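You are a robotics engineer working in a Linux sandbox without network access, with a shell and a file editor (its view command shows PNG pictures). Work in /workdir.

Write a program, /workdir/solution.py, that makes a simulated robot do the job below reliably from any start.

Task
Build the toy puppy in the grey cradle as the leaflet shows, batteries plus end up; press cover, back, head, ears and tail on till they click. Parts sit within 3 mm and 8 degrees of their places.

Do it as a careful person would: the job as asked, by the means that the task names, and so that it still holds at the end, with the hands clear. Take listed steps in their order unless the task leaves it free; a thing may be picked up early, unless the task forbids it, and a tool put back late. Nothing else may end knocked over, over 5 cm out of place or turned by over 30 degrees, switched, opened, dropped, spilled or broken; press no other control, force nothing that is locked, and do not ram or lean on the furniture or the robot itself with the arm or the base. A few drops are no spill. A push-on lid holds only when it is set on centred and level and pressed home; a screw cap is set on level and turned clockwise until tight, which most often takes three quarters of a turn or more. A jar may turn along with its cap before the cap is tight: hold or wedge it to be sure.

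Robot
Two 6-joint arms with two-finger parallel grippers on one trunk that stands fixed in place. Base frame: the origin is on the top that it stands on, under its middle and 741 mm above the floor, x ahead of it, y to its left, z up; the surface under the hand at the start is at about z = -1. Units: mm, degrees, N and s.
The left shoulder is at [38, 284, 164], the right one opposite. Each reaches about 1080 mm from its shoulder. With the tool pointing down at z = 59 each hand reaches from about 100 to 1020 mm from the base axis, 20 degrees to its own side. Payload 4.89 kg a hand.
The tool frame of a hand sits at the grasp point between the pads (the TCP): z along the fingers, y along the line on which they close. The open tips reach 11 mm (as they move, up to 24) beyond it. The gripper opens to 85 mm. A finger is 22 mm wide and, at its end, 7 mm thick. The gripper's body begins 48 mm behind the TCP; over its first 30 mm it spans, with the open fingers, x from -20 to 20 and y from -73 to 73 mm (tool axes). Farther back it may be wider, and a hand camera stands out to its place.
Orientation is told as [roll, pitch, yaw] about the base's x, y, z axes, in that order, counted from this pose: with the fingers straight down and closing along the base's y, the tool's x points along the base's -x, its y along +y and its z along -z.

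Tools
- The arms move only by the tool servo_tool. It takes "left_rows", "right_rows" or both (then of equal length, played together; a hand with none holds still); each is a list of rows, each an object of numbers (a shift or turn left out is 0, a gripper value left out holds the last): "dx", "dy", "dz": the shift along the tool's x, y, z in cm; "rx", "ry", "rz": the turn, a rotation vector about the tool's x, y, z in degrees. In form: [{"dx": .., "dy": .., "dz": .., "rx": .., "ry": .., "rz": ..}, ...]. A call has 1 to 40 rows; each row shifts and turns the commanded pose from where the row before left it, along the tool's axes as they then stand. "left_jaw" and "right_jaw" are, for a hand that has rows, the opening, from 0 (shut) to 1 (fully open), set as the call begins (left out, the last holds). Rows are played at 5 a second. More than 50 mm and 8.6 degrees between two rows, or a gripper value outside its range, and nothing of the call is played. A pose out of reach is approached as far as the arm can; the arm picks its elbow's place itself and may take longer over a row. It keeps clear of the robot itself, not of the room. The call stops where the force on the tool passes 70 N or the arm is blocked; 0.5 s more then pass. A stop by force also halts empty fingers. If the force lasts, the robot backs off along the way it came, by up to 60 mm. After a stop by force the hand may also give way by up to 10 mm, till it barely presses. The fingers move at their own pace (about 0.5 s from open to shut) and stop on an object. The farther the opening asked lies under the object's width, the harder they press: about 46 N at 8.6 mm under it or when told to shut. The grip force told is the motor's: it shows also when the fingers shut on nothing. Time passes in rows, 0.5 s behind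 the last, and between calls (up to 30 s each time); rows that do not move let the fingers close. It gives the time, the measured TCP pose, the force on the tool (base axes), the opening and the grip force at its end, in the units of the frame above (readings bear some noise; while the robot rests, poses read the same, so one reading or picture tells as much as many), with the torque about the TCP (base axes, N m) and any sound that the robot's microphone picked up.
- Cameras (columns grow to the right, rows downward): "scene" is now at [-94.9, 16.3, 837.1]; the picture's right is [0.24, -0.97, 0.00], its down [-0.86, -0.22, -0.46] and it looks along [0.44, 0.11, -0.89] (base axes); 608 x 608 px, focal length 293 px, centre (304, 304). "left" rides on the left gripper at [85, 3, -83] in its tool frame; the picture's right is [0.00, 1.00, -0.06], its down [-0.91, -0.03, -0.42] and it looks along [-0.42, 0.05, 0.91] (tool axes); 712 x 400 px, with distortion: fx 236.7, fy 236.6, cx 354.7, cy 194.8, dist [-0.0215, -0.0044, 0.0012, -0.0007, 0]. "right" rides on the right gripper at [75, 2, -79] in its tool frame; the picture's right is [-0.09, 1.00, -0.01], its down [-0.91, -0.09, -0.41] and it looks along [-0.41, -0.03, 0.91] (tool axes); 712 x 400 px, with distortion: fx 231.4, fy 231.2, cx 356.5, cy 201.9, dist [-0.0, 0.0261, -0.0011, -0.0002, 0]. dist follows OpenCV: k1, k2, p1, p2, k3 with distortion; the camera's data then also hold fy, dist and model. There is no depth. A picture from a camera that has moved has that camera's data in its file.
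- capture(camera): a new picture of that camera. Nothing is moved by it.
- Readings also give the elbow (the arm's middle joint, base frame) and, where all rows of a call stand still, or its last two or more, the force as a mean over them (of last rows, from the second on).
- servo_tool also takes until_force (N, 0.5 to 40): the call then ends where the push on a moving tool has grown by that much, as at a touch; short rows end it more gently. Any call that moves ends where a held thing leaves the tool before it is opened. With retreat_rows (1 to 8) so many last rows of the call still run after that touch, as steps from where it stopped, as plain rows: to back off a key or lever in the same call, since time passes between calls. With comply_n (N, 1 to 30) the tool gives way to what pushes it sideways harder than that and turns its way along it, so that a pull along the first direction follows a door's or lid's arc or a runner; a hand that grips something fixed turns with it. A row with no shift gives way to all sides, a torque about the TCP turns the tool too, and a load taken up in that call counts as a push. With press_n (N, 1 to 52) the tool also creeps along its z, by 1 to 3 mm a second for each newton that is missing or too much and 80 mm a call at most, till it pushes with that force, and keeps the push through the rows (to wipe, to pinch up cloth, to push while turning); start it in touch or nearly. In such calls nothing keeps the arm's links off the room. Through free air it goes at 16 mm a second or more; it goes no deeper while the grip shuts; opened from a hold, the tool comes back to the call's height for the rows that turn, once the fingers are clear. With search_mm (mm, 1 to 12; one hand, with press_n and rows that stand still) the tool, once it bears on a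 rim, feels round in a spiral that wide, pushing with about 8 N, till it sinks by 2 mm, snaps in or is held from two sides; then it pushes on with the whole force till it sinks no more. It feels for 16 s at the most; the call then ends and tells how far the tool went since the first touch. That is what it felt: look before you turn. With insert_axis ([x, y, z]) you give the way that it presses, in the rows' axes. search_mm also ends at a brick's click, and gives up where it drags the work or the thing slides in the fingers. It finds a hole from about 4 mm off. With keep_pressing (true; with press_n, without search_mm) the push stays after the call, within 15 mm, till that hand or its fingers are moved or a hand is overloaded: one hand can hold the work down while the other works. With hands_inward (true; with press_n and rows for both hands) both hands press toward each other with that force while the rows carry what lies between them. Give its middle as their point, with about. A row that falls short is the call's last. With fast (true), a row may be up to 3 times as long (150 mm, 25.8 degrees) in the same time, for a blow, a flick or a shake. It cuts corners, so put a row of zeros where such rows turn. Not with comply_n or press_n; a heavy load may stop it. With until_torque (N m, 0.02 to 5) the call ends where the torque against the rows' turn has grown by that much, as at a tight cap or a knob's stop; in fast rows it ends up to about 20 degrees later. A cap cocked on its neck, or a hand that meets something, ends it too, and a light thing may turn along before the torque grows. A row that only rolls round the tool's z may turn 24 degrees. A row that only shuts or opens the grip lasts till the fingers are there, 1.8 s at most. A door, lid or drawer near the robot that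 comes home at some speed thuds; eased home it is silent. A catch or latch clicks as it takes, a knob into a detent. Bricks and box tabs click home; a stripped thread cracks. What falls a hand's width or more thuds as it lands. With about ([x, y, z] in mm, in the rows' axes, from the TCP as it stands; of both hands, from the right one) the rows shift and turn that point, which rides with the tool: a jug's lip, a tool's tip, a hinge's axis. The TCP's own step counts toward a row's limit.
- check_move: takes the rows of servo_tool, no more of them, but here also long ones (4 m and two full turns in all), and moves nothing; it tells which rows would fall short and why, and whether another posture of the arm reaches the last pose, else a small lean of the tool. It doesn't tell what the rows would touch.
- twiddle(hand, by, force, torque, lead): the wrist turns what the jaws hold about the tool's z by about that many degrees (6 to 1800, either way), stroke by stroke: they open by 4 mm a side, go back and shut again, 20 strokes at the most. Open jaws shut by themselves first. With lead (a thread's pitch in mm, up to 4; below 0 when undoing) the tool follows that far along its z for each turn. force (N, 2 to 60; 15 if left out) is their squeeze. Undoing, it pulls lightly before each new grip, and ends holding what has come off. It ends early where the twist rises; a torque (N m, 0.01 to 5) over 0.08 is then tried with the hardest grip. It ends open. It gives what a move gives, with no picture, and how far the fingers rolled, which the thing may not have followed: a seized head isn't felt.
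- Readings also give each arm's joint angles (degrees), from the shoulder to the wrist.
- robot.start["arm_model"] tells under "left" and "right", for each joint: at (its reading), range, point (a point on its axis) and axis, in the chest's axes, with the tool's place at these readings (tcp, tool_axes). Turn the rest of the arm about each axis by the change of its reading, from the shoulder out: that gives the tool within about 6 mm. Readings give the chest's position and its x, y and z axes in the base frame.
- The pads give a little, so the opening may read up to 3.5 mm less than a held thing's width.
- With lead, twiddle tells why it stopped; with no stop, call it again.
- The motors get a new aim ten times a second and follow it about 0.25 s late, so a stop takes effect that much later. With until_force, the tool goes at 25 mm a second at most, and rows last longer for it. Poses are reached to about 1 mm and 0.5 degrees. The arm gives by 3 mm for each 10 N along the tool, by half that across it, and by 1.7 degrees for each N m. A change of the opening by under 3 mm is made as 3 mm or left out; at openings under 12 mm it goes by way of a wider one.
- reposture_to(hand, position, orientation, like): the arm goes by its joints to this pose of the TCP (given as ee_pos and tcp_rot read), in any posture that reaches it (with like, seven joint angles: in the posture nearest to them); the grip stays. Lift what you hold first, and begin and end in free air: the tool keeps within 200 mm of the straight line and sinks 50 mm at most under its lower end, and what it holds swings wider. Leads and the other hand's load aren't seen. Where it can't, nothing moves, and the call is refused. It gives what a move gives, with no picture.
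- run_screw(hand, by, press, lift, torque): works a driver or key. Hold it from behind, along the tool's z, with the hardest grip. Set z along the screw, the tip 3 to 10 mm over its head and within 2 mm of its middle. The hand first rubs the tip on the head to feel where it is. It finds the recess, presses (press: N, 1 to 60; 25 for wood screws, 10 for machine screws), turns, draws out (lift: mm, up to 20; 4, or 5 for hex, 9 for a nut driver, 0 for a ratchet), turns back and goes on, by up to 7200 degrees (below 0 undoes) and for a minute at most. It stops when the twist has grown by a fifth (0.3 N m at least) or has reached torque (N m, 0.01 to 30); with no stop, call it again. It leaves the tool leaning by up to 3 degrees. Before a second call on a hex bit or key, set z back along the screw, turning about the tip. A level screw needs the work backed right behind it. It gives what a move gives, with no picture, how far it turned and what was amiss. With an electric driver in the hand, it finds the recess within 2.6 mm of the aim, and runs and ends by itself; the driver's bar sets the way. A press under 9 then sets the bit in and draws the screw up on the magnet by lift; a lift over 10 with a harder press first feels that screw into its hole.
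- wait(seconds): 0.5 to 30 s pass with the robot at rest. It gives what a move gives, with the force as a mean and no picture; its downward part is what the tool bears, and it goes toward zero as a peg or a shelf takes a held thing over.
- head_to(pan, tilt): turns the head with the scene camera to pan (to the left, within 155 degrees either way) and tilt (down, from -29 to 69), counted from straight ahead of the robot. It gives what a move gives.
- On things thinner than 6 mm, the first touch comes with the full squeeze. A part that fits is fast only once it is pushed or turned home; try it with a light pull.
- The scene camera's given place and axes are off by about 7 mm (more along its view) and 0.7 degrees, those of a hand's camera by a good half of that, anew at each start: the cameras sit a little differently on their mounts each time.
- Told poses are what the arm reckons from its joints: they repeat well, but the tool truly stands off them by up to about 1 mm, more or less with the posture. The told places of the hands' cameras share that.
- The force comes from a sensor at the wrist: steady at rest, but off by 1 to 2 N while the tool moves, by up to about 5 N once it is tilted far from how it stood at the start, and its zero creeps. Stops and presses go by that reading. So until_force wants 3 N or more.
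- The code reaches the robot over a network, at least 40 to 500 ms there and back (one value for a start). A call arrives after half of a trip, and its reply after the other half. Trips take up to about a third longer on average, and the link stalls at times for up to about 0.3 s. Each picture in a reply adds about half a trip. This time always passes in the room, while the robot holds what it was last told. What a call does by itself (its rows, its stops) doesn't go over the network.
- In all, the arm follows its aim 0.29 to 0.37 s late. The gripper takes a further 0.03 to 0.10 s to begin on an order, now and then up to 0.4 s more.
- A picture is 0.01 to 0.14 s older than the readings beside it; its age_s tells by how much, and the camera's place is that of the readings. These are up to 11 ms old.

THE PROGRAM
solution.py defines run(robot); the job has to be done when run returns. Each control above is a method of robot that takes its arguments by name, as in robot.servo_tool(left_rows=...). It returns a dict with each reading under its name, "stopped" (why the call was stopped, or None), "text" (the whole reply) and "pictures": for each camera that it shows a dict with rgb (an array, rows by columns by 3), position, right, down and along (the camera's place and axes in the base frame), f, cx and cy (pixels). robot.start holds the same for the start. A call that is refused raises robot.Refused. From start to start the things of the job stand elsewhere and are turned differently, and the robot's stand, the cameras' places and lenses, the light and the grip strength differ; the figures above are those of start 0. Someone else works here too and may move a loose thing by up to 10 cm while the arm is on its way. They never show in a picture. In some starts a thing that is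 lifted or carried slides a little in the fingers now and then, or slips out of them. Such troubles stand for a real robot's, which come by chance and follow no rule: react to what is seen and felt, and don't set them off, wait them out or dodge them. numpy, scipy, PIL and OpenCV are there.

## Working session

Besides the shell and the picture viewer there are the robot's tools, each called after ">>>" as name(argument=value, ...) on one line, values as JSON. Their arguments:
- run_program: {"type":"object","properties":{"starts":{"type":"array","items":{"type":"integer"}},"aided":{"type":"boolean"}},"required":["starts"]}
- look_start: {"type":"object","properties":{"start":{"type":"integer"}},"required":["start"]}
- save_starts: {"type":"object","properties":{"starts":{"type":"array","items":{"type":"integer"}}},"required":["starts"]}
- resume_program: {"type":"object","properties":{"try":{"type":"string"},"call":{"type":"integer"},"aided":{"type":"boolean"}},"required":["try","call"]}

Start 0 reads:
time: 0.0
left_ee_pos: [519.5, 210.8, 350.4]
left_tcp_rot: [0.0, 0.0, 0.0]
left_contact_force: [0.0, 0.0, 0.0]
left_wrist_torque: [0.0, 0.0, 0.0]
left_grip_width: 85.3
left_grasp_force: 0.0
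left_joint angles: [9.1, -0.7, 0.0, 90.2, 89.5, 90.0, 9.1]
left_elbow: [54.1, 414.2, 589.0]
right_ee_pos: [529.2, -360.7, 332.4]
right_tcp_rot: [0.1, -0.2, 0.0]
right_contact_force: [0.0, 0.0, 0.0]
right_wrist_torque: [0.0, 0.0, 0.0]
right_grip_width: 85.3
right_grasp_force: 0.1
right_joint angles: [-9.3, -5.3, 0.0, 97.2, 92.1, 89.9, -9.4]
right_elbow: [22.9, -406.9, 587.0]
chest position: [0.1, 0.1, 164.0]
chest axes: [[1.0, 0.0002, 0.0], [-0.0002, 1.0, 0.0], [0.0, 0.0, 1.0]]
head pan, tilt: [14.1, 62.8]
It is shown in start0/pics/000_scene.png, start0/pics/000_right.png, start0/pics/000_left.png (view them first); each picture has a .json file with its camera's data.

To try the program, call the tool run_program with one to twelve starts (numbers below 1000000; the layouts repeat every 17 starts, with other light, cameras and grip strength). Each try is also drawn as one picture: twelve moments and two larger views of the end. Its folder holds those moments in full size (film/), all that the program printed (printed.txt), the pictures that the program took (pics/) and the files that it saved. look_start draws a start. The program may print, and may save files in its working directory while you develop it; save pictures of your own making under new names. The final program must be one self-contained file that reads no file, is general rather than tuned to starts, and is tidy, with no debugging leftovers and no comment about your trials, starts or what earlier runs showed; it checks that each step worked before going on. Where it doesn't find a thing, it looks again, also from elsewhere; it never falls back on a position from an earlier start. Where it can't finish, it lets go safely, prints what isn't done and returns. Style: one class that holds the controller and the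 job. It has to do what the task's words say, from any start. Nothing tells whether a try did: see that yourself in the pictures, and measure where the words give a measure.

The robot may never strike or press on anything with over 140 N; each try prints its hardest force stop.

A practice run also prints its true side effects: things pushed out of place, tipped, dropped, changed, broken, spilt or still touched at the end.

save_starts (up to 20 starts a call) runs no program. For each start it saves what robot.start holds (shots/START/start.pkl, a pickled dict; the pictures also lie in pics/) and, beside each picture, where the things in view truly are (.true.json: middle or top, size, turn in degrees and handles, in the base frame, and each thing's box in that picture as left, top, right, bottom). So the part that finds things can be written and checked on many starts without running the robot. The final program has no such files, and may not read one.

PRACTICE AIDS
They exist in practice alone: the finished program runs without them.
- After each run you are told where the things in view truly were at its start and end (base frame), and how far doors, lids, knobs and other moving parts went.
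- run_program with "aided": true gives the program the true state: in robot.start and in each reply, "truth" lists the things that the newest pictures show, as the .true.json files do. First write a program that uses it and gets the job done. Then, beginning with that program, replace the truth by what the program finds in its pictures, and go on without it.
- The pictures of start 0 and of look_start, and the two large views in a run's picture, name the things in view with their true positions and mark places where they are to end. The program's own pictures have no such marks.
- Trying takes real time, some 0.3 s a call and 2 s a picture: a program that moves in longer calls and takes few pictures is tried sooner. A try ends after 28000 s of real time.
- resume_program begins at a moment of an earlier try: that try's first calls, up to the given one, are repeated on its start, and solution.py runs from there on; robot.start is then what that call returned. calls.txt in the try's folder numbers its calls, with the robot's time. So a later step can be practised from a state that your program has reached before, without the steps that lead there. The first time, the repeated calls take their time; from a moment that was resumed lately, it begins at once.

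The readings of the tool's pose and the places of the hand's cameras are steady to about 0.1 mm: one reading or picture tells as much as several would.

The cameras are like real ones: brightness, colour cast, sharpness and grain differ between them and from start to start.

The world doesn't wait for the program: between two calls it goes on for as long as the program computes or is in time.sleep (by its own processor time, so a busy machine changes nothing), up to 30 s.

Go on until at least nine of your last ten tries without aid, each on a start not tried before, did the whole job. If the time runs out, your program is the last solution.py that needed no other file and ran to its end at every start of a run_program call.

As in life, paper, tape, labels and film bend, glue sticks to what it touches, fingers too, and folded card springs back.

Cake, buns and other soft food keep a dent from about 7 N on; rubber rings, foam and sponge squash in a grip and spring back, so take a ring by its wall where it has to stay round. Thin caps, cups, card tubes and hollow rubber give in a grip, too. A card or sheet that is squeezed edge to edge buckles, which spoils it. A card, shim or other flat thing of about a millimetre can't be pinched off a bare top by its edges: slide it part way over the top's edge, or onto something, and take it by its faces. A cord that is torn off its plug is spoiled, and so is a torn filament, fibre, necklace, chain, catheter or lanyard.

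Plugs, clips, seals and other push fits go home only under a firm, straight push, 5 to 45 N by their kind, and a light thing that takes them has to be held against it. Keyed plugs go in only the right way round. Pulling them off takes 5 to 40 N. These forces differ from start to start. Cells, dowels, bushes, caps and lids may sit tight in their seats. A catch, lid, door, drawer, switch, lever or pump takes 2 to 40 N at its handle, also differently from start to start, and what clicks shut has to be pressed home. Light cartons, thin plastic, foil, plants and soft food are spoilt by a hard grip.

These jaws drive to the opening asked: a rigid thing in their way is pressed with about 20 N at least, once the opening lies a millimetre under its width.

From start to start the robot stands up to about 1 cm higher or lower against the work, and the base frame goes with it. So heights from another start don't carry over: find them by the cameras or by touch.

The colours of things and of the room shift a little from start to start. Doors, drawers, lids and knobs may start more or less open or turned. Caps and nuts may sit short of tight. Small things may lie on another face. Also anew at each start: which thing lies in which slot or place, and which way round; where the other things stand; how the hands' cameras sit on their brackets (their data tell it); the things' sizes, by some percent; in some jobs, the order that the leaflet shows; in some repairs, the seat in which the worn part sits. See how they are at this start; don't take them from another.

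```bash
cd /workdir; ls -laR . | head -50; cat start0/pics/*.json; nproc; python3 -c "import cv2,scipy,numpy,sys;print(cv2.__version__,scipy.__version__,numpy.__version__,sys.version)"
```

```text
.:
total 16
drwxr-xr-x  4 agent agent 4096 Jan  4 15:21 .
drwxr-xr-x 22 root  root  4096 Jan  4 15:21 ..
drwxr-xr-x  2 agent agent 4096 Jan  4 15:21 pics
drwxr-xr-x  3 agent agent 4096 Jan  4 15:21 start0

./pics:
total 8
drwxr-xr-x 2 agent agent 4096 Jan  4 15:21 .
drwxr-xr-x 4 agent agent 4096 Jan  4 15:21 ..

./start0:
total 12
drwxr-xr-x 3 agent agent 4096 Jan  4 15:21 .
drwxr-xr-x 4 agent agent 4096 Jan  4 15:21 ..
drwxr-xr-x 2 agent agent 4096 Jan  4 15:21 pics

./start0/pics:
total 1356
drwxr-xr-x 2 agent agent   4096 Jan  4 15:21 .
drwxr-xr-x 3 agent agent   4096 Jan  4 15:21 ..
-rw-r--r-- 1 agent agent    274 Jan  1  1970 000_left.json
-rw-r--r-- 1 agent agent 440525 Jan  1  1970 000_left.png
-rw-r--r-- 1 agent agent    274 Jan  1  1970 000_right.json
-rw-r--r-- 1 agent agent 409423 Jan  1  1970 000_right.png
-rw-r--r-- 1 agent agent    194 Jan  1  1970 000_scene.json
-rw-r--r-- 1 agent agent 515542 Jan  1  1970 000_scene.png
{"position": [432.1, 213.2, 433.0], "right": [0.0015, 0.9981, 0.0609], "down": [0.9075, -0.027, 0.4192], "along": [0.4202, 0.0546, -0.9058], "f": 236.7, "cx": 354.7, "cy": 194.8, "fy": 236.6, "dist": [-0.0215, -0.0044, 0.0012, -0.0007, 0], "model": "radial", "age_s": 0.026}{"position": [454.1, -358.0, 410.3], "right": [0.0925, 0.9957, 0.0105], "down": [0.9072, -0.0886, 0.4112], "along": [0.4104, -0.0284, -0.9114], "f": 231.4, "cx": 356.5, "cy": 201.9, "fy": 231.2, "dist": [-0.0, 0.0261, -0.0011, -0.0002, 0], "model": "radial", "age_s": 0.045}{"position": [-94.9, 16.3, 837.1], "right": [0.2439, -0.9698, 0.0], "down": [-0.8625, -0.2169, -0.4572], "along":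 [0.4434, 0.1115, -0.8893], "f": 293.2, "cx": 304.0, "cy": 304.0, "age_s": 0.045}2
4.12.0 1.16.1 2.3.5 3.13.15 (main, Aug  5 2026, 12:25:43) [GCC 15.3.0]
```

View /workdir/start0/pics/000_scene.png

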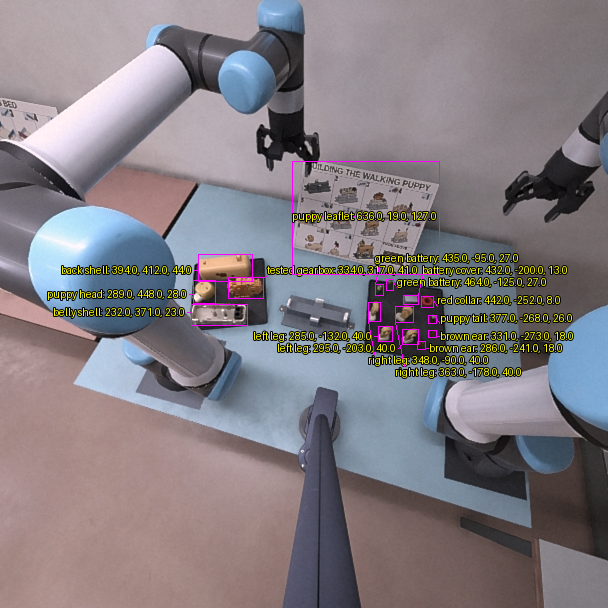

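View /workdir/start0/pics/000_right.png

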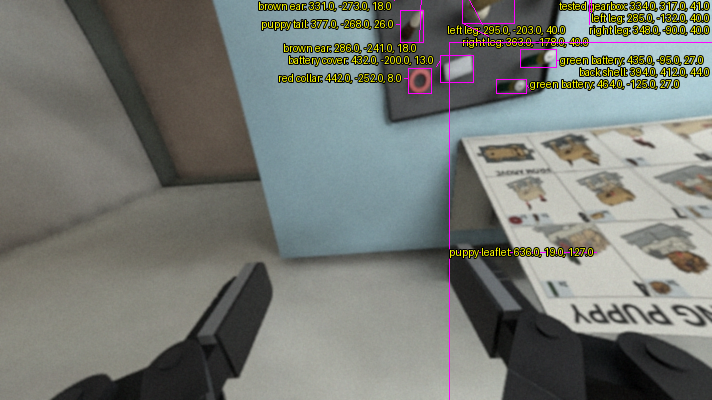

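View /workdir/start0/pics/000_left.png

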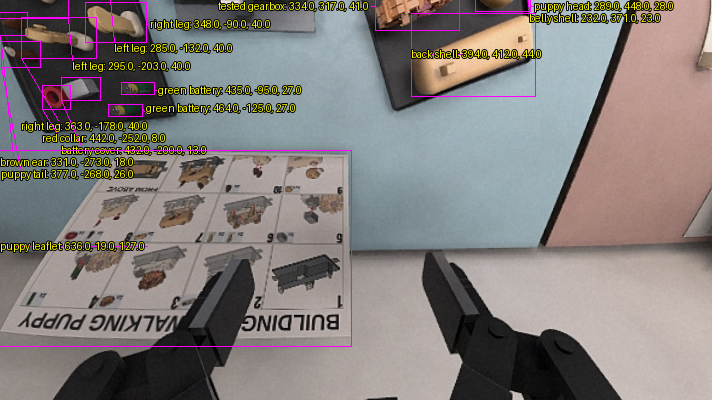

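>>> save_starts(starts=[0,1,2,3,4,5,6,7,8,9,10,11,12,13,14,15,16])

```text
shots/0: start.pkl, pics/000_scene.true.json, pics/000_right.true.json, pics/000_left.true.json
shots/1: start.pkl, pics/000_scene.true.json, pics/000_right.true.json, pics/000_left.true.json
shots/2: start.pkl, pics/000_scene.true.json, pics/000_right.true.json, pics/000_left.true.json
shots/3: start.pkl, pics/000_scene.true.json, pics/000_right.true.json, pics/000_left.true.json
shots/4: start.pkl, pics/000_scene.true.json, pics/000_right.true.json, pics/000_left.true.json
shots/5: start.pkl, pics/000_scene.true.json, pics/000_right.true.json, pics/000_left.true.json
shots/6: start.pkl, pics/000_scene.true.json, pics/000_right.true.json, pics/000_left.true.json
shots/7: start.pkl, pics/000_scene.true.json, pics/000_right.true.json, pics/000_left.true.json
shots/8: start.pkl, pics/000_scene.true.json, pics/000_right.true.json, pics/000_left.true.json
shots/9: start.pkl, pics/000_scene.true.json, pics/000_right.true.json, pics/000_left.true.json
shots/10: start.pkl, pics/000_scene.true.json, pics/000_right.true.json, pics/000_left.true.json
shots/11: start.pkl, pics/000_scene.true.json, pics/000_right.true.json, pics/000_left.true.json
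shots/12: start.pkl, pics/000_scene.true.json, pics/000_right.true.json, pics/000_left.true.json
shots/13: start.pkl, pics/000_scene.true.json, pics/000_right.true.json, pics/000_left.true.json
shots/14: start.pkl, pics/000_scene.true.json, pics/000_right.true.json, pics/000_left.true.json
shots/15: start.pkl, pics/000_scene.true.json, pics/000_right.true.json, pics/000_left.true.json
shots/16: start.pkl, pics/000_scene.true.json, pics/000_right.true.json, pics/000_left.true.json
```

>>> look_start(start=1)

```text
time: 0.0
left_ee_pos: [443.1, 521.7, 273.8]
left_tcp_rot: [0.0, 0.0, 0.0]
left_contact_force: [0.0, 0.0, 0.0]
left_wrist_torque: [0.0, 0.0, 0.0]
left_grip_width: 85.1
left_grasp_force: 0.0
left_joint angles: [-34.6, -15.6, 0.0, 114.0, 98.4, 90.0, -34.6]
left_elbow: [-29.9, 348.9, 572.9]
right_ee_pos: [443.1, -411.5, 302.2]
right_tcp_rot: [-0.1, -0.1, 0.0]
right_contact_force: [0.0, 0.0, 0.0]
right_wrist_torque: [0.0, 0.0, 0.0]
right_grip_width: 85.1
right_grasp_force: 0.0
right_joint angles: [-19.2, -18.2, 0.0, 111.6, 93.5, 90.0, -19.2]
right_elbow: [-63.0, -369.9, 567.9]
chest position: [0.1, -0.1, 164.1]
chest axes: [[1.0, 0.0003, 0.0], [-0.0003, 1.0, 0.0], [0.0, 0.0, 1.0]]
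head pan, tilt: [8.1, 62.9]
pictures: runs/002_start1/pics/000_scene.png, runs/002_start1/pics/000_right.png, runs/002_start1/pics/000_left.png
```

```bash
cd /workdir; cat shots/0/pics/000_scene.true.json; echo; python3 -c "
import pickle
d=pickle.load(open('shots/0/start.pkl','rb'))
for k,v in d.items():
    if k!='pictures': print(k,repr(v))
for k,v in d['pictures'].items(): print(k,{a:(b if a!='rgb' else b.shape) for a,b in v.items()})
"; ls -R shots/0 runs
```

```text
{"time_s": 0.0, "things": [{"name": "belly shell", "centre": [232.0, 371.0, 23.0], "size": [164.0, 56.0, 40.0], "yaw": -77.0, "tilt": 0, "foot_top_z": [3.0, 43.0], "box": [191, 304, 247, 325]}, {"name": "tested gearbox", "centre": [334.0, 317.0, 41.0], "size": [39.0, 105.0, 76.0], "yaw": 20.0, "tilt": 0, "foot_top_z": [3.0, 79.0], "box": [228, 277, 263, 298]}, {"name": "green battery", "centre": [435.0, -95.0, 27.0], "size": [14.0, 14.0, 49.0], "yaw": 139.0, "tilt": 0, "foot_top_z": [3.0, 52.0], "box": [375, 284, 383, 295]}, {"name": "green battery", "centre": [464.0, -125.0, 27.0], "size": [14.0, 14.0, 49.0], "yaw": -83.0, "tilt": 0, "foot_top_z": [3.0, 52.0], "box": [386, 279, 393, 290]}, {"name": "left leg", "centre": [285.0, -132.0, 40.0], "size": [36.0, 23.0, 74.0], "yaw": 111.0, "tilt": 0, "foot_top_z": [3.0, 78.0], "box": [378, 326, 392, 341]}, {"name": "left leg", "centre": [295.0, -203.0, 40.0], "size": [36.0, 23.0, 74.0], "yaw": 118.0, "tilt": 0, "foot_top_z": [3.0, 78.0], "box": [402, 329, 418, 344]}, {"name": "right leg", "centre": [348.0, -90.0, 40.0], "size": [36.0, 23.0, 74.0], "yaw": 12.0, "tilt": 0, "foot_top_z": [3.0, 78.0], "box": [368, 302, 380, 321]}, {"name": "right leg", "centre": [363.0, -178.0, 40.0], "size": [36.0, 23.0, 74.0], "yaw": -113.0, "tilt": 0, "foot_top_z": [3.0, 78.0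], "box": [395, 306, 413, 322]}, {"name": "red collar", "centre": [442.0, -252.0, 8.0], "size": [33.0, 31.0, 10.0], "yaw": 98.0, "tilt": 0, "foot_top_z": [3.0, 13.0], "box": [421, 296, 433, 307]}, {"name": "battery cover", "centre": [432.0, -200.0, 13.0], "size": [22.0, 39.0, 19.0], "yaw": 13.0, "tilt": 0, "foot_top_z": [3.0, 22.0], "box": [403, 295, 418, 304]}, {"name": "back shell", "centre": [394.0, 412.0, 44.0], "size": [164.0, 56.0, 81.0], "yaw": 112.0, "tilt": 0, "foot_top_z": [3.0, 84.0], "box": [198, 254, 252, 281]}, {"name": "puppy head", "centre": [289.0, 448.0, 28.0], "size": [75.0, 52.0, 50.0], "yaw": -28.0, "tilt": 0, "foot_top_z": [3.0, 53.0], "box": [193, 280, 215, 303]}, {"name": "brown ear", "centre": [286.0, -241.0, 18.0], "size": [13.0, 20.0, 29.0], "yaw": -28.0, "tilt": 0, "foot_top_z": [3.0, 32.0], "box": [417, 341, 425, 349]}, {"name": "brown ear", "centre": [331.0, -273.0, 18.0], "size": [13.0, 20.0, 29.0], "yaw": -121.0, "tilt": 0, "foot_top_z": [3.0, 32.0], "box": [428, 330, 436, 337]}, {"name": "puppy tail", "centre": [377.0, -268.0, 26.0], "size": [25.0, 18.0, 45.0], "yaw": 137.0, "tilt": 0, "foot_top_z": [3.0, 49.0], "box": [428, 315, 436, 323]}, {"name": "puppy leaflet", "centre": [636.0, 19.0, 127.0], "size": [404.0, 185.0, 255.0], "yaw": -92.0, "tilt": 0, "foot_top_z": [-1.0, 255.0], "box": [292, 161, 439, 274]}]}
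stopped None
text 'time: 0.0\nleft_ee_pos: [519.5, 210.8, 350.4]\nleft_tcp_rot: [0.0, 0.0, 0.0]\nleft_contact_force: [0.0, 0.0, 0.0]\nleft_wrist_torque: [0.0, 0.0, 0.0]\nleft_grip_width: 85.3\nleft_grasp_force: 0.0\nleft_joint angles: [9.1, -0.7, 0.0, 90.2, 89.5, 90.0, 9.1]\nleft_elbow: [54.1, 414.2, 589.0]\nright_ee_pos: [529.2, -360.7, 332.4]\nright_tcp_rot: [0.1, -0.2, 0.0]\nright_contact_force: [0.0, 0.0, 0.0]\nright_wrist_torque: [0.0, 0.0, 0.0]\nright_grip_width: 85.3\nright_grasp_force: 0.1\nright_joint angles: [-9.3, -5.3, 0.0, 97.2, 92.1, 89.9, -9.4]\nright_elbow: [22.9, -406.9, 587.0]\nchest position: [0.1, 0.1, 164.0]\nchest axes: [[1.0, 0.0002, 0.0], [-0.0002, 1.0, 0.0], [0.0, 0.0, 1.0]]\nhead pan, tilt: [14.1, 62.8]'
time 0.0
left_ee_pos [519.5, 210.8, 350.4]
left_tcp_rot [0.0, 0.0, 0.0]
left_contact_force [0.0, 0.0, 0.0]
left_wrist_torque [0.0, 0.0, 0.0]
left_grip_width 85.3
left_grasp_force 0.0
left_joint angles [9.1, -0.7, 0.0, 90.2, 89.5, 90.0, 9.1]
left_elbow [54.1, 414.2, 589.0]
right_ee_pos [529.2, -360.7, 332.4]
right_tcp_rot [0.1, -0.2, 0.0]
right_contact_force [0.0, 0.0, 0.0]
right_wrist_torque [0.0, 0.0, 0.0]
right_grip_width 85.3
right_grasp_force 0.1
right_joint angles [-9.3, -5.3, 0.0, 97.2, 92.1, 89.9, -9.4]
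right_elbow [22.9, -406.9, 587.0]
chest position [0.1, 0.1, 164.0]
chest axes [[1.0, 0.0002, 0.0], [-0.0002, 1.0, 0.0], [0.0, 0.0, 1.0]]
head pan, tilt [14.1, 62.8]
arm_model {'left': {'at': [9.11, -0.68, 0.0, 90.17, 89.48, 90.04, 9.1], 'range': [[-170.0, 170.0], [-95.0, 112.0], [0.0, 0.0], [2.0, 164.0], [-66.0, 273.0], [-170.0, 170.0], [-175.0, 175.0]], 'point': [[60.0, 420.0, 0.0], [38.1, 283.7, 0.0], [38.1, 283.7, 0.0], [53.9, 413.9, 425.0], [440.9, 351.8, 428.5], [420.8, 226.4, 428.5], [519.6, 210.7, 328.5]], 'axis': [[0.0, 0.0, -1.0], [0.1584, 0.9874, 0.0], [0.0, 0.0, 0.0], [0.1584, 0.9874, 0.0], [-0.1584, -0.9874, 0.0], [0.9874, -0.1584, -0.0001], [0.0, -0.0008, 1.0]], 'slides': [False, False, False, False, False, False, False], 'tcp': [519.6, 210.8, 186.5], 'tool_axes': [[-1.0, 0.0001, 0.0], [0.0001, 1.0, 0.0008], [0.0, 0.0008, -1.0]]}, 'right': {'at': [-9.33, -5.27, 0.0, 97.19, 92.09, 89.91, -9.36], 'range': [[-170.0, 170.0], [-95.0, 112.0], [0.0, 0.0], [2.0, 164.0], [-66.0, 273.0], [-170.0, 170.0], [-175.0, 175.0]], 'point': [[60.0, -420.0, 0.0], [82.4, -283.8, 0.0], [82.4, -283.8, 0.0], [22.6, -406.8, 423.2], [409.2, -470.3, 410.1], [429.8, -345.0, 410.1], [528.8, -361.1, 310.4]], 'axis': [[0.0, 0.0, 1.0], [0.1621, 0.9868, 0.0], [0.0, 0.0, 0.0], [0.1621, 0.9868, 0.0], [-0.1621, -0.9868, 0.0], [-0.9868, 0.1621, -0.0031], [0.0033, 0.0011, -1.0]], 'slides': [False, False, False, False, False, False, False], 'tcp': [529.3, -360.9, 168.4], 'tool_axes': [[-1.0, -0.0005, -0.0033], [-0.0006, 1.0, 0.0011], [0.0033, 0.0011, -1.0]]}}
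scene {'position': array([-94.9,  16.3, 837.1]), 'right': array([ 0.2439, -0.9698,  0.    ]), 'down': array([-0.8625, -0.2169, -0.4572]), 'along': array([ 0.4434,  0.1115, -0.8893]), 'f': 293.2, 'cx': 304.0, 'cy': 304.0, 'age_s': 0.045, 'rgb': (608, 608, 3)}
right {'position': array([ 454.1, -358. ,  410.3]), 'right': array([0.0925, 0.9957, 0.0105]), 'down': array([ 0.9072, -0.0886,  0.4112]), 'along': array([ 0.4104, -0.0284, -0.9114]), 'f': 231.4, 'cx': 356.5, 'cy': 201.9, 'fy': 231.2, 'dist': array([-0.    ,  0.0261, -0.0011, -0.0002,  0.    ]), 'model': 'radial', 'age_s': 0.045, 'rgb': (400, 712, 3)}
left {'position': array([432.1, 213.2, 433. ]), 'right': array([0.0015, 0.9981, 0.0609]), 'down': array([ 0.9075, -0.027 ,  0.4192]), 'along': array([ 0.4202,  0.0546, -0.9058]), 'f': 236.7, 'cx': 354.7, 'cy': 194.8, 'fy': 236.6, 'dist': array([-0.0215, -0.0044,  0.0012, -0.0007,  0.    ]), 'model': 'radial', 'age_s': 0.026, 'rgb': (400, 712, 3)}
runs:
002_start1

runs/002_start1:
pics

runs/002_start1/pics:
000_left.json
000_left.png
000_right.json
000_right.png
000_scene.json
000_scene.png

shots/0:
pics
start.pkl

shots/0/pics:
000_left.json
000_left.png
000_left.true.json
000_right.json
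000_right.png
000_right.true.json
000_scene.json
000_scene.png
000_scene.true.json
```

View /workdir/runs/002_start1/pics/000_scene.png

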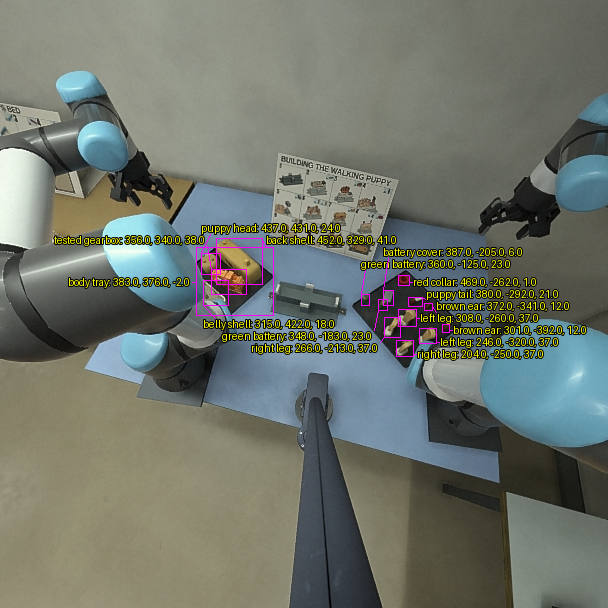

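```bash
cd /workdir; mkdir -p v; python3 -c "
import pickle,cv2,numpy as np,json
ims=[]
for s in range(17):
    d=pickle.load(open(f'shots/{s}/start.pkl','rb'))
    im=d['pictures']['scene']['rgb'][130:410,130:490,::-1]
    im=cv2.resize(im,None,fx=1.5,fy=1.5,interpolation=cv2.INTER_CUBIC)
    cv2.putText(im,str(s),(5,25),0,1,(0,255,255),2)
    ims.append(im)
    print(s,d['left_ee_pos'],d['right_ee_pos'],d['head pan, tilt'])
    T={}
    for c in ['scene','left','right']:
        for t in json.load(open(f'shots/{s}/pics/000_{c}.true.json'))['things']:
            T[(t['name'],tuple(t['centre']))]=t
    if s<4:
      for t in T.values(): print('   ',{k:v for k,v in t.items() if k!='box'}.values())
    else:
      print('   ',[(t['name'],t['centre'],t['size'],t['yaw']) for t in T.values() if 'tray' in t['name'] or 'cradle' in t['name'] or 'belly' in t['name'] or t['tilt']>0], len(T))
ims.append(ims[0]*0)
cv2.imwrite('v/a.png',np.vstack([np.hstack(ims[i:i+3]) for i in range(0,9,3)]))
cv2.imwrite('v/b.png',np.vstack([np.hstack(ims[i:i+3]) for i in range(9,18,3)]))
"
```

```text
0 [519.5, 210.8, 350.4] [529.2, -360.7, 332.4] [14.1, 62.8]
    dict_values(['belly shell', [232.0, 371.0, 23.0], [164.0, 56.0, 40.0], -77.0, 0, [3.0, 43.0]])
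    dict_values(['tested gearbox', [334.0, 317.0, 41.0], [39.0, 105.0, 76.0], 20.0, 0, [3.0, 79.0]])
    dict_values(['green battery', [435.0, -95.0, 27.0], [14.0, 14.0, 49.0], 139.0, 0, [3.0, 52.0]])
    dict_values(['green battery', [464.0, -125.0, 27.0], [14.0, 14.0, 49.0], -83.0, 0, [3.0, 52.0]])
    dict_values(['left leg', [285.0, -132.0, 40.0], [36.0, 23.0, 74.0], 111.0, 0, [3.0, 78.0]])
    dict_values(['left leg', [295.0, -203.0, 40.0], [36.0, 23.0, 74.0], 118.0, 0, [3.0, 78.0]])
    dict_values(['right leg', [348.0, -90.0, 40.0], [36.0, 23.0, 74.0], 12.0, 0, [3.0, 78.0]])
    dict_values(['right leg', [363.0, -178.0, 40.0], [36.0, 23.0, 74.0], -113.0, 0, [3.0, 78.0]])
    dict_values(['red collar', [442.0, -252.0, 8.0], [33.0, 31.0, 10.0], 98.0, 0, [3.0, 13.0]])
    dict_values(['battery cover', [432.0, -200.0, 13.0], [22.0, 39.0, 19.0], 13.0, 0, [3.0, 22.0]])
    dict_values(['back shell', [394.0, 412.0, 44.0], [164.0, 56.0, 81.0], 112.0, 0, [3.0, 84.0]])
    dict_values(['puppy head', [289.0, 448.0, 28.0], [75.0, 52.0, 50.0], -28.0, 0, [3.0, 53.0]])
    dict_values(['brown ear', [286.0, -241.0, 18.0], [13.0, 20.0, 29.0], -28.0, 0, [3.0, 32.0]])
    dict_values(['brown ear', [331.0, -273.0, 18.0], [13.0, 20.0, 29.0], -121.0, 0, [3.0, 32.0]])
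    dict_values(['puppy tail', [377.0, -268.0, 26.0], [25.0, 18.0, 45.0], 137.0, 0, [3.0, 49.0]])
    dict_values(['puppy leaflet', [636.0, 19.0, 127.0], [404.0, 185.0, 255.0], -92.0, 0, [-1.0, 255.0]])
1 [443.1, 521.7, 273.8] [443.1, -411.5, 302.2] [8.1, 62.9]
    dict_values(['belly shell', [315.0, 422.0, 18.0], [184.0, 63.0, 44.0], 58.0, 0, [-4.0, 40.0]])
    dict_values(['tested gearbox', [356.0, 340.0, 38.0], [43.0, 118.0, 86.0], 169.0, 0, [-4.0, 81.0]])
    dict_values(['green battery', [360.0, -125.0, 23.0], [15.0, 15.0, 54.0], 165.0, 0, [-4.0, 50.0]])
    dict_values(['green battery', [348.0, -183.0, 23.0], [15.0, 15.0, 54.0], -156.0, 0, [-4.0, 50.0]])
    dict_values(['left leg', [308.0, -260.0, 37.0], [40.0, 25.0, 83.0], -135.0, 0, [-4.0, 79.0]])
    dict_values(['left leg', [246.0, -320.0, 37.0], [40.0, 25.0, 83.0], 14.0, 0, [-4.0, 79.0]])
    dict_values(['right leg', [266.0, -213.0, 37.0], [40.0, 25.0, 83.0], -23.0, 0, [-4.0, 79.0]])
    dict_values(['right leg', [204.0, -250.0, 37.0], [40.0, 25.0, 83.0], 124.0, 0, [-4.0, 79.0]])
    dict_values(['red collar', [469.0, -262.0, 1.0], [37.0, 35.0, 11.0], 176.0, 0, [-4.0, 6.0]])
    dict_values(['battery cover', [387.0, -205.0, 6.0], [25.0, 43.0, 22.0], -102.0, 0, [-4.0, 17.0]])
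    dict_values(['back shell', [452.0, 329.0, 41.0], [184.0, 63.0, 91.0], 54.0, 0, [-4.0, 87.0]])
    dict_values(['puppy head', [437.0, 431.0, 24.0], [84.0, 58.0, 56.0], -153.0, 0, [-4.0, 52.0]])
    dict_values(['brown ear', [301.0, -392.0, 12.0], [14.0, 23.0, 32.0], 79.0, 0, [-4.0, 28.0]])
    dict_values(['brown ear', [372.0, -341.0, 12.0], [14.0, 23.0, 32.0], 34.0, 0, [-4.0, 28.0]])
    dict_values(['puppy tail', [380.0, -292.0, 21.0], [28.0, 21.0, 51.0], -118.0, 0, [-4.0, 46.0]])
    dict_values(['body tray', [383.0, 376.0, -2.0], [254.0, 264.0, 12.0], -124.0, 0, [-8.0, 4.0]])
2 [558.6, 48.1, 357.3] [472.5, -449.3, 322.9] [6.6, 62.9]
    dict_values(['belly shell', [217.0, 340.0, 15.0], [167.0, 57.0, 40.0], 90.0, 0, [-5.0, 35.0]])
    dict_values(['tested gearbox', [311.0, 245.0, 34.0], [39.0, 107.0, 78.0], 3.0, 0, [-5.0, 72.0]])
    dict_values(['green battery', [444.0, -174.0, 19.0], [14.0, 14.0, 50.0], 83.0, 0, [-5.0, 44.0]])
    dict_values(['green battery', [447.0, -212.0, 19.0], [14.0, 14.0, 50.0], 99.0, 0, [-5.0, 44.0]])
    dict_values(['left leg', [234.0, -211.0, 33.0], [36.0, 23.0, 76.0], 142.0, 0, [-5.0, 70.0]])
    dict_values(['left leg', [271.0, -279.0, 33.0], [36.0, 23.0, 76.0], -2.0, 0, [-5.0, 70.0]])
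    dict_values(['right leg', [319.0, -197.0, 33.0], [36.0, 23.0, 76.0], -179.0, 0, [-5.0, 70.0]])
    dict_values(['right leg', [322.0, -281.0, 33.0], [36.0, 23.0, 76.0], -168.0, 0, [-5.0, 70.0]])
    dict_values(['red collar', [429.0, -348.0, 0.0], [33.0, 32.0, 10.0], -133.0, 0, [-5.0, 5.0]])
    dict_values(['battery cover', [440.0, -279.0, 5.0], [23.0, 39.0, 20.0], -67.0, 0, [-5.0, 14.0]])
    dict_values(['back shell', [384.0, 331.0, 36.0], [167.0, 57.0, 83.0], 79.0, 0, [-5.0, 77.0]])
    dict_values(['puppy head', [303.0, 408.0, 20.0], [76.0, 53.0, 51.0], 115.0, 0, [-5.0, 46.0]])
    dict_values(['brown ear', [250.0, -349.0, 9.0], [13.0, 21.0, 30.0], 20.0, 0, [-5.0, 24.0]])
    dict_values(['brown ear', [286.0, -347.0, 9.0], [13.0, 21.0, 30.0], -91.0, 0, [-5.0, 24.0]])
    dict_values(['puppy tail', [380.0, -364.0, 18.0], [25.0, 19.0, 46.0], -22.0, 0, [-5.0, 41.0]])
    dict_values(['puppy leaflet', [632.0, 5.0, 132.0], [447.0, 205.0, 283.0], -79.0, 0, [-9.0, 273.0]])
3 [530.2, 184.6, 360.6] [553.7, -292.9, 292.5] [11.4, 62.0]
    dict_values(['belly shell', [278.0, 450.0, 23.0], [168.0, 57.0, 41.0], 82.0, 0, [3.0, 43.0]])
    dict_values(['tested gearbox', [337.0, 361.0, 42.0], [40.0, 108.0, 78.0], -19.0, 0, [3.0, 81.0]])
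    dict_values(['green battery', [387.0, -126.0, 28.0], [14.0, 14.0, 50.0], -164.0, 0, [3.0, 53.0]])
    dict_values(['green battery', [374.0, -167.0, 28.0], [14.0, 14.0, 50.0], 42.0, 0, [3.0, 53.0]])
    dict_values(['left leg', [302.0, -225.0, 41.0], [37.0, 23.0, 76.0], -179.0, 0, [3.0, 79.0]])
    dict_values(['left leg', [243.0, -231.0, 41.0], [37.0, 23.0, 76.0], 42.0, 0, [3.0, 79.0]])
    dict_values(['right leg', [298.0, -152.0, 41.0], [37.0, 23.0, 76.0], 151.0, 0, [3.0, 79.0]])
    dict_values(['right leg', [206.0, -171.0, 41.0], [37.0, 23.0, 76.0], 49.0, 0, [3.0, 79.0]])
    dict_values(['red collar', [407.0, -295.0, 8.0], [34.0, 32.0, 10.0], 78.0, 0, [3.0, 13.0]])
    dict_values(['battery cover', [394.0, -235.0, 13.0], [23.0, 40.0, 20.0], 131.0, 0, [3.0, 23.0]])
    dict_values(['back shell', [427.0, 384.0, 44.0], [168.0, 57.0, 83.0], -103.0, 0, [3.0, 86.0]])
    dict_values(['puppy head', [357.0, 466.0, 29.0], [77.0, 53.0, 51.0], -66.0, 0, [3.0, 54.0]])
    dict_values(['brown ear', [203.0, -305.0, 18.0], [13.0, 21.0, 30.0], 72.0, 0, [3.0, 33.0]])
    dict_values(['brown ear', [249.0, -282.0, 18.0], [13.0, 21.0, 30.0], 135.0, 0, [3.0, 33.0]])
    dict_values(['puppy tail', [319.0, -310.0, 26.0], [25.0, 19.0, 47.0], 73.0, 0, [3.0, 49.0]])
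    dict_values(['puppy leaflet', [625.0, 32.0, 136.0], [432.0, 198.0, 273.0], -100.0, 0, [-1.0, 272.0]])
4 [505.0, 362.1, 290.5] [554.3, -81.5, 342.4] [-8.1, 63.9]
    [('belly shell', [274.0, -425.0, 20.0], [167.0, 57.0, 40.0], 89.0), ('limb tray', [263.0, 222.0, 3.0], [259.0, 269.0, 13.0], -72.0)] 16
5 [596.2, 163.4, 296.2] [486.1, -385.1, 350.0] [9.5, 57.3]
    [('belly shell', [229.0, 354.0, 20.0], [176.0, 60.0, 42.0], 81.0)] 16
6 [539.8, 250.5, 280.3] [531.0, -181.2, 354.0] [-14.5, 64.6]
    [('belly shell', [233.0, -436.0, 23.0], [173.0, 59.0, 42.0], 108.0)] 16
7 [206.4, 928.9, 258.4] [387.8, 14.6, 361.4] [11.7, 60.6]
    [('belly shell', [115.0, -205.0, 20.0], [181.0, 62.0, 44.0], 97.0)] 16
8 [572.0, 489.9, 283.8] [546.0, -128.8, 293.4] [-4.8, 61.0]
    [('belly shell', [249.0, -395.0, 21.0], [174.0, 59.0, 42.0], 88.0)] 16
9 [554.4, 87.8, 360.0] [478.5, -352.2, 326.3] [10.3, 62.0]
    [('belly shell', [262.0, 311.0, 21.0], [158.0, 54.0, 38.0], 102.0)] 16
10 [466.8, -87.2, 263.7] [208.8, -912.7, 262.6] [-7.1, 64.8]
    [('belly shell', [149.0, 191.0, 18.0], [183.0, 62.0, 44.0], 90.0)] 16
11 [561.2, -21.3, 333.7] [425.0, -459.1, 341.2] [-1.7, 62.9]
    [('belly shell', [233.0, 258.0, 18.0], [160.0, 55.0, 39.0], 96.0)] 16
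12 [456.1, 498.4, 285.7] [500.5, -449.7, 346.9] [3.5, 67.9]
    [('belly shell', [265.0, 405.0, 20.0], [159.0, 54.0, 38.0], -133.0), ('body tray', [331.0, 361.0, 3.0], [242.0, 251.0, 14.0], -124.0)] 15
13 [438.5, 490.5, 312.4] [542.1, -483.2, 302.7] [3.4, 62.9]
    [('belly shell', [224.0, 330.0, 21.0], [175.0, 60.0, 42.0], 89.0), ('body tray', [310.0, 325.0, 2.0], [262.0, 272.0, 14.0], -93.0)] 14
14 [472.9, -43.5, 274.4] [151.5, -794.4, 338.4] [-2.9, 60.4]
    [('belly shell', [211.0, 245.0, 15.0], [174.0, 59.0, 42.0], -83.0)] 16
15 [523.2, 327.0, 313.5] [549.1, -115.8, 309.3] [-8.8, 62.4]
    [('belly shell', [226.0, -414.0, 19.0], [171.0, 58.0, 41.0], 89.0)] 16
16 [479.7, 564.8, 273.3] [653.3, -358.7, 302.8] [11.7, 68.6]
    [('belly shell', [226.0, 416.0, 24.0], [181.0, 62.0, 44.0], -79.0), ('body tray', [304.0, 443.0, 4.0], [252.0, 261.0, 13.0], -71.0)] 14
```

View /workdir/v/a.png

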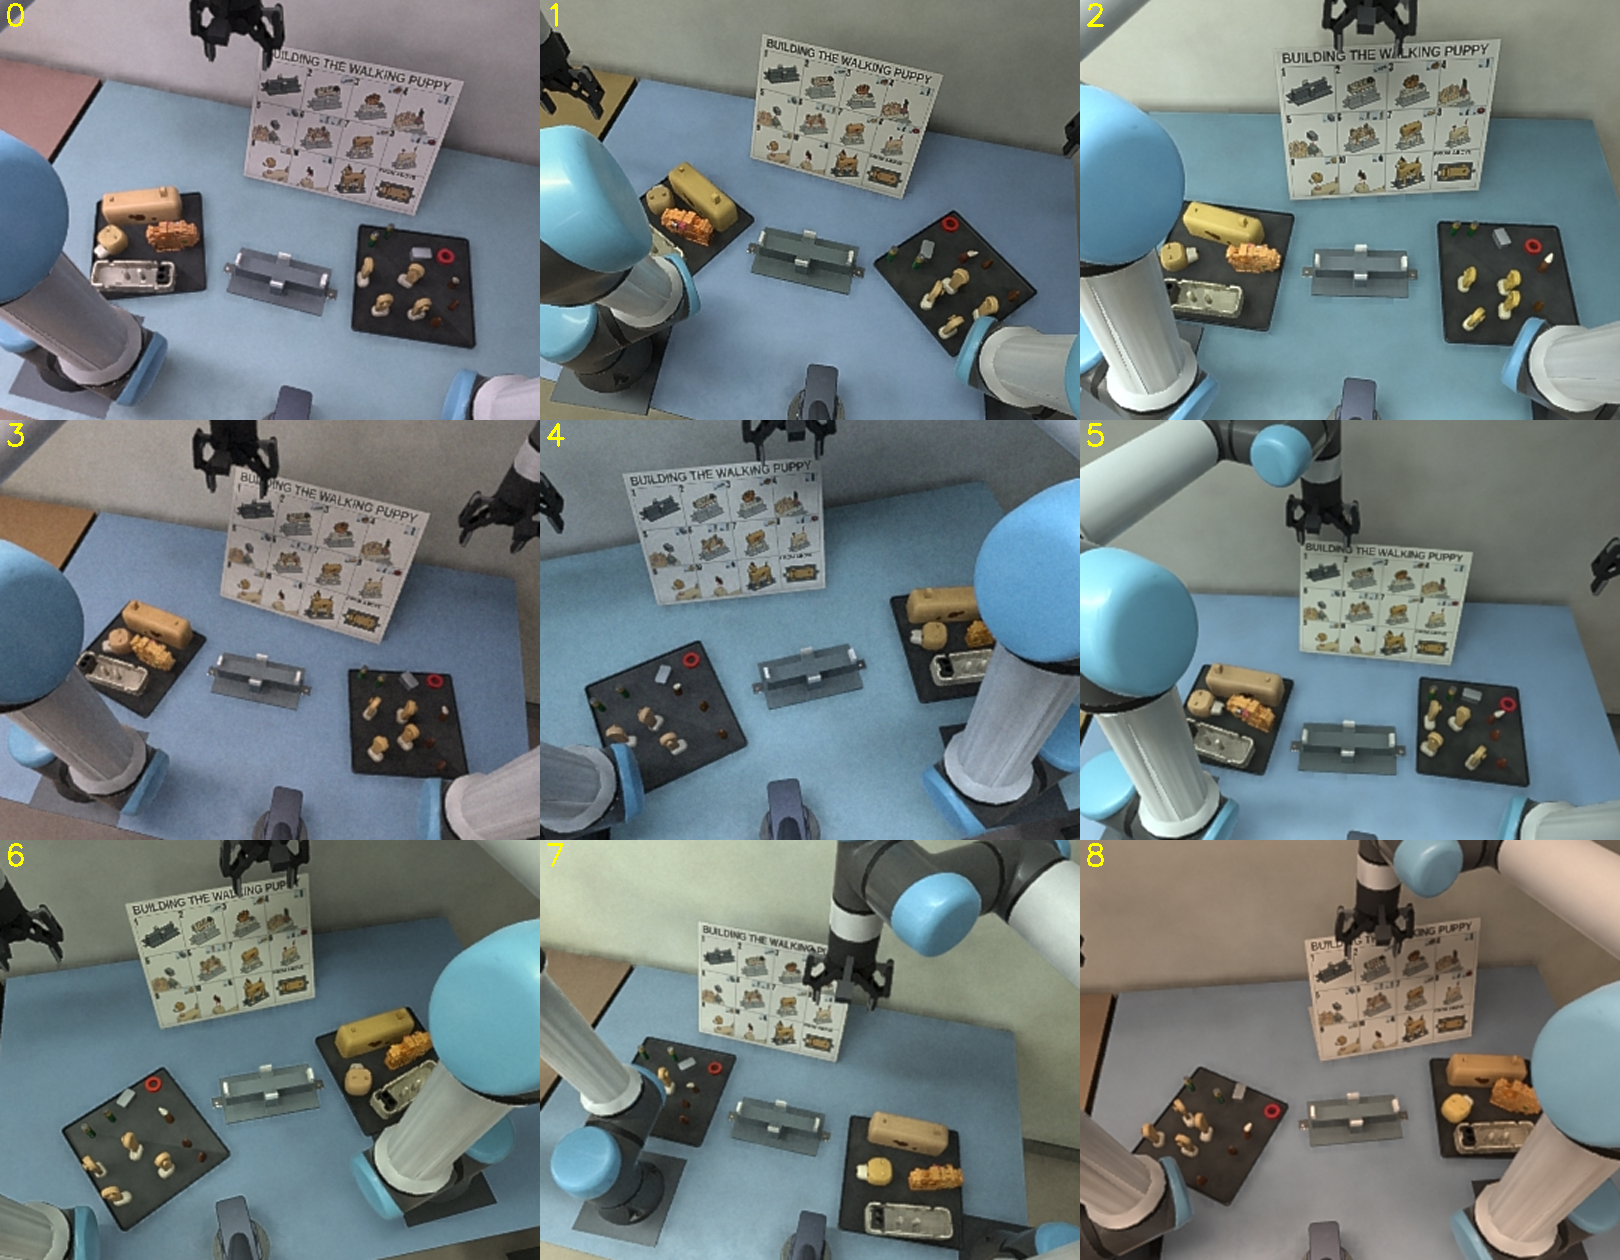

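View /workdir/v/b.png

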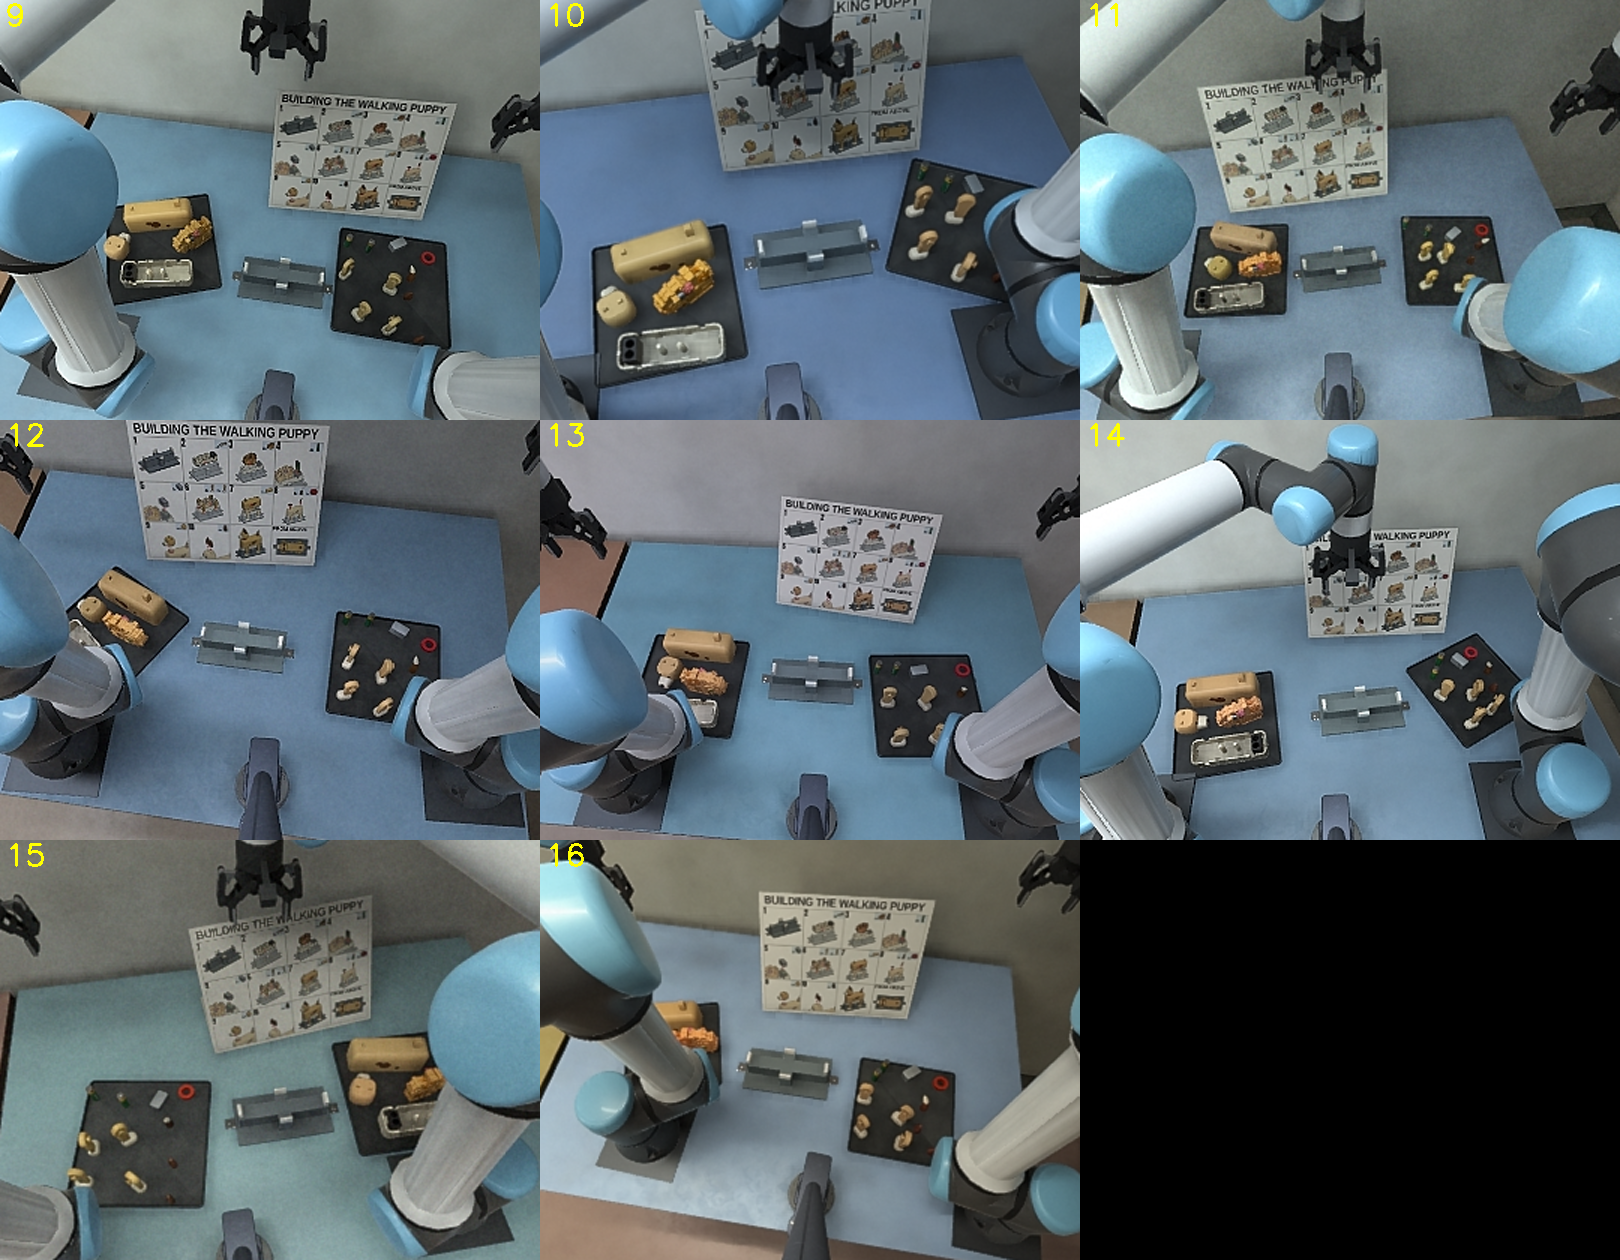

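```bash
cd /workdir; mkdir -p dev; cat > dev/lib0.py <<'EOF'
import numpy as np, cv2, pickle, time, os, sys
from scipy.spatial.transform import Rotation as Rot
R0=np.diag([-1.,1.,-1.])
def rz(a): return Rot.from_euler('z',a,degrees=True).as_matrix()
def ry(a): return Rot.from_euler('y',a,degrees=True).as_matrix()
def rx(a): return Rot.from_euler('x',a,degrees=True).as_matrix()
class B:
    def __init__(s,robot):
        s.r=robot; s.st=robot.start; s.n=0; s.shots=[]
    def pose(s,h):
        return np.array(s.st[h+'_ee_pos'],float), Rot.from_euler('xyz',s.st[h+'_tcp_rot'],degrees=True).as_matrix()@R0
    def rows(s,h,p,R,step=40,rstep=8):
        p0,Ra=s.pose(h)
        rv=Rot.from_matrix(Ra.T@R).as_rotvec(degrees=True)
        n=int(max(1,np.ceil(np.linalg.norm(p-p0)/step),np.ceil(np.linalg.norm(rv)/rstep)))
        out=[];d=Rot.from_rotvec(rv/n,degrees=True).as_matrix()
        for i in range(n):
            t=Ra.T@(p-p0)/n/10
            out.append(dict(dx=t[0],dy=t[1],dz=t[2],rx=rv[0]/n,ry=rv[1]/n,rz=rv[2]/n))
            Ra=Ra@d
        return [{k:float(v) for k,v in r.items()} for r in out]
    def go(s,h,p,R=None,jaw=None,step=40,v=True,**kw):
        p=np.array(p,float)
        if R is None: R=s.pose(h)[1]
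        rows=s.rows(h,p,R,step)
        if jaw is not None: kw[h+'_jaw']=jaw/85
        for i in range(0,len(rows),40):
            s.st=s.r.servo_tool(**{h+'_rows':rows[i:i+40]},**kw)
            if s.st['stopped']: break
        p1,R1=s.pose(h)
        if v: print('go',h,p.round(1),'err',(p1-p).round(1),Rot.from_matrix(R1@R.T).as_rotvec(degrees=True).round(1),'F',s.st[h+'_contact_force'],'w',s.st[h+'_grip_width'],'stop',s.st['stopped'],list(s.st.get('pictures',{})),s.st[h+'_joint angles'],'t',s.st['time'])
        return s.st
    def shot(s,h,name):
        r=s.r.capture(camera=h)
        pic=dict(r['pictures'][h]); pic['name']=name; pic['truth']=r.get('truth'); pic['cam']=h
        if h!='scene': pic['tool']=s.pose(h); pic['jaw']=s.st[h+'_grip_width']
        pickle.dump(pic,open('s%03d_%s.pkl'%(s.n,name),'wb')); s.n+=1
        return r
EOF
cat dev/lib0.py > solution.py; cat >> solution.py <<'EOF'
def run(robot):
    b=B(robot)
    print(os.getcwd(), os.cpu_count())
    print(robot.start.get('truth'))
    h='left'
    R=ry(-35)@R0
    b.go(h,[450,100,330],R)
    print(b.st['text'])
    r=b.shot(h,'leaf'); print(r['text']); print(r.keys())
    for z in (215,140,70):
        x=545+z*0.58-35
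        for y in (120,20,-80):
            b.go(h,[x,y,z],R)
            b.shot(h,'leaf')
    b.go(h,[450,100,230],R0)
    b.go(h,[350,90,130],R0)
    b.shot(h,'cradle')
    b.shot('scene','scene')
EOF
```

```text
(no output)
```

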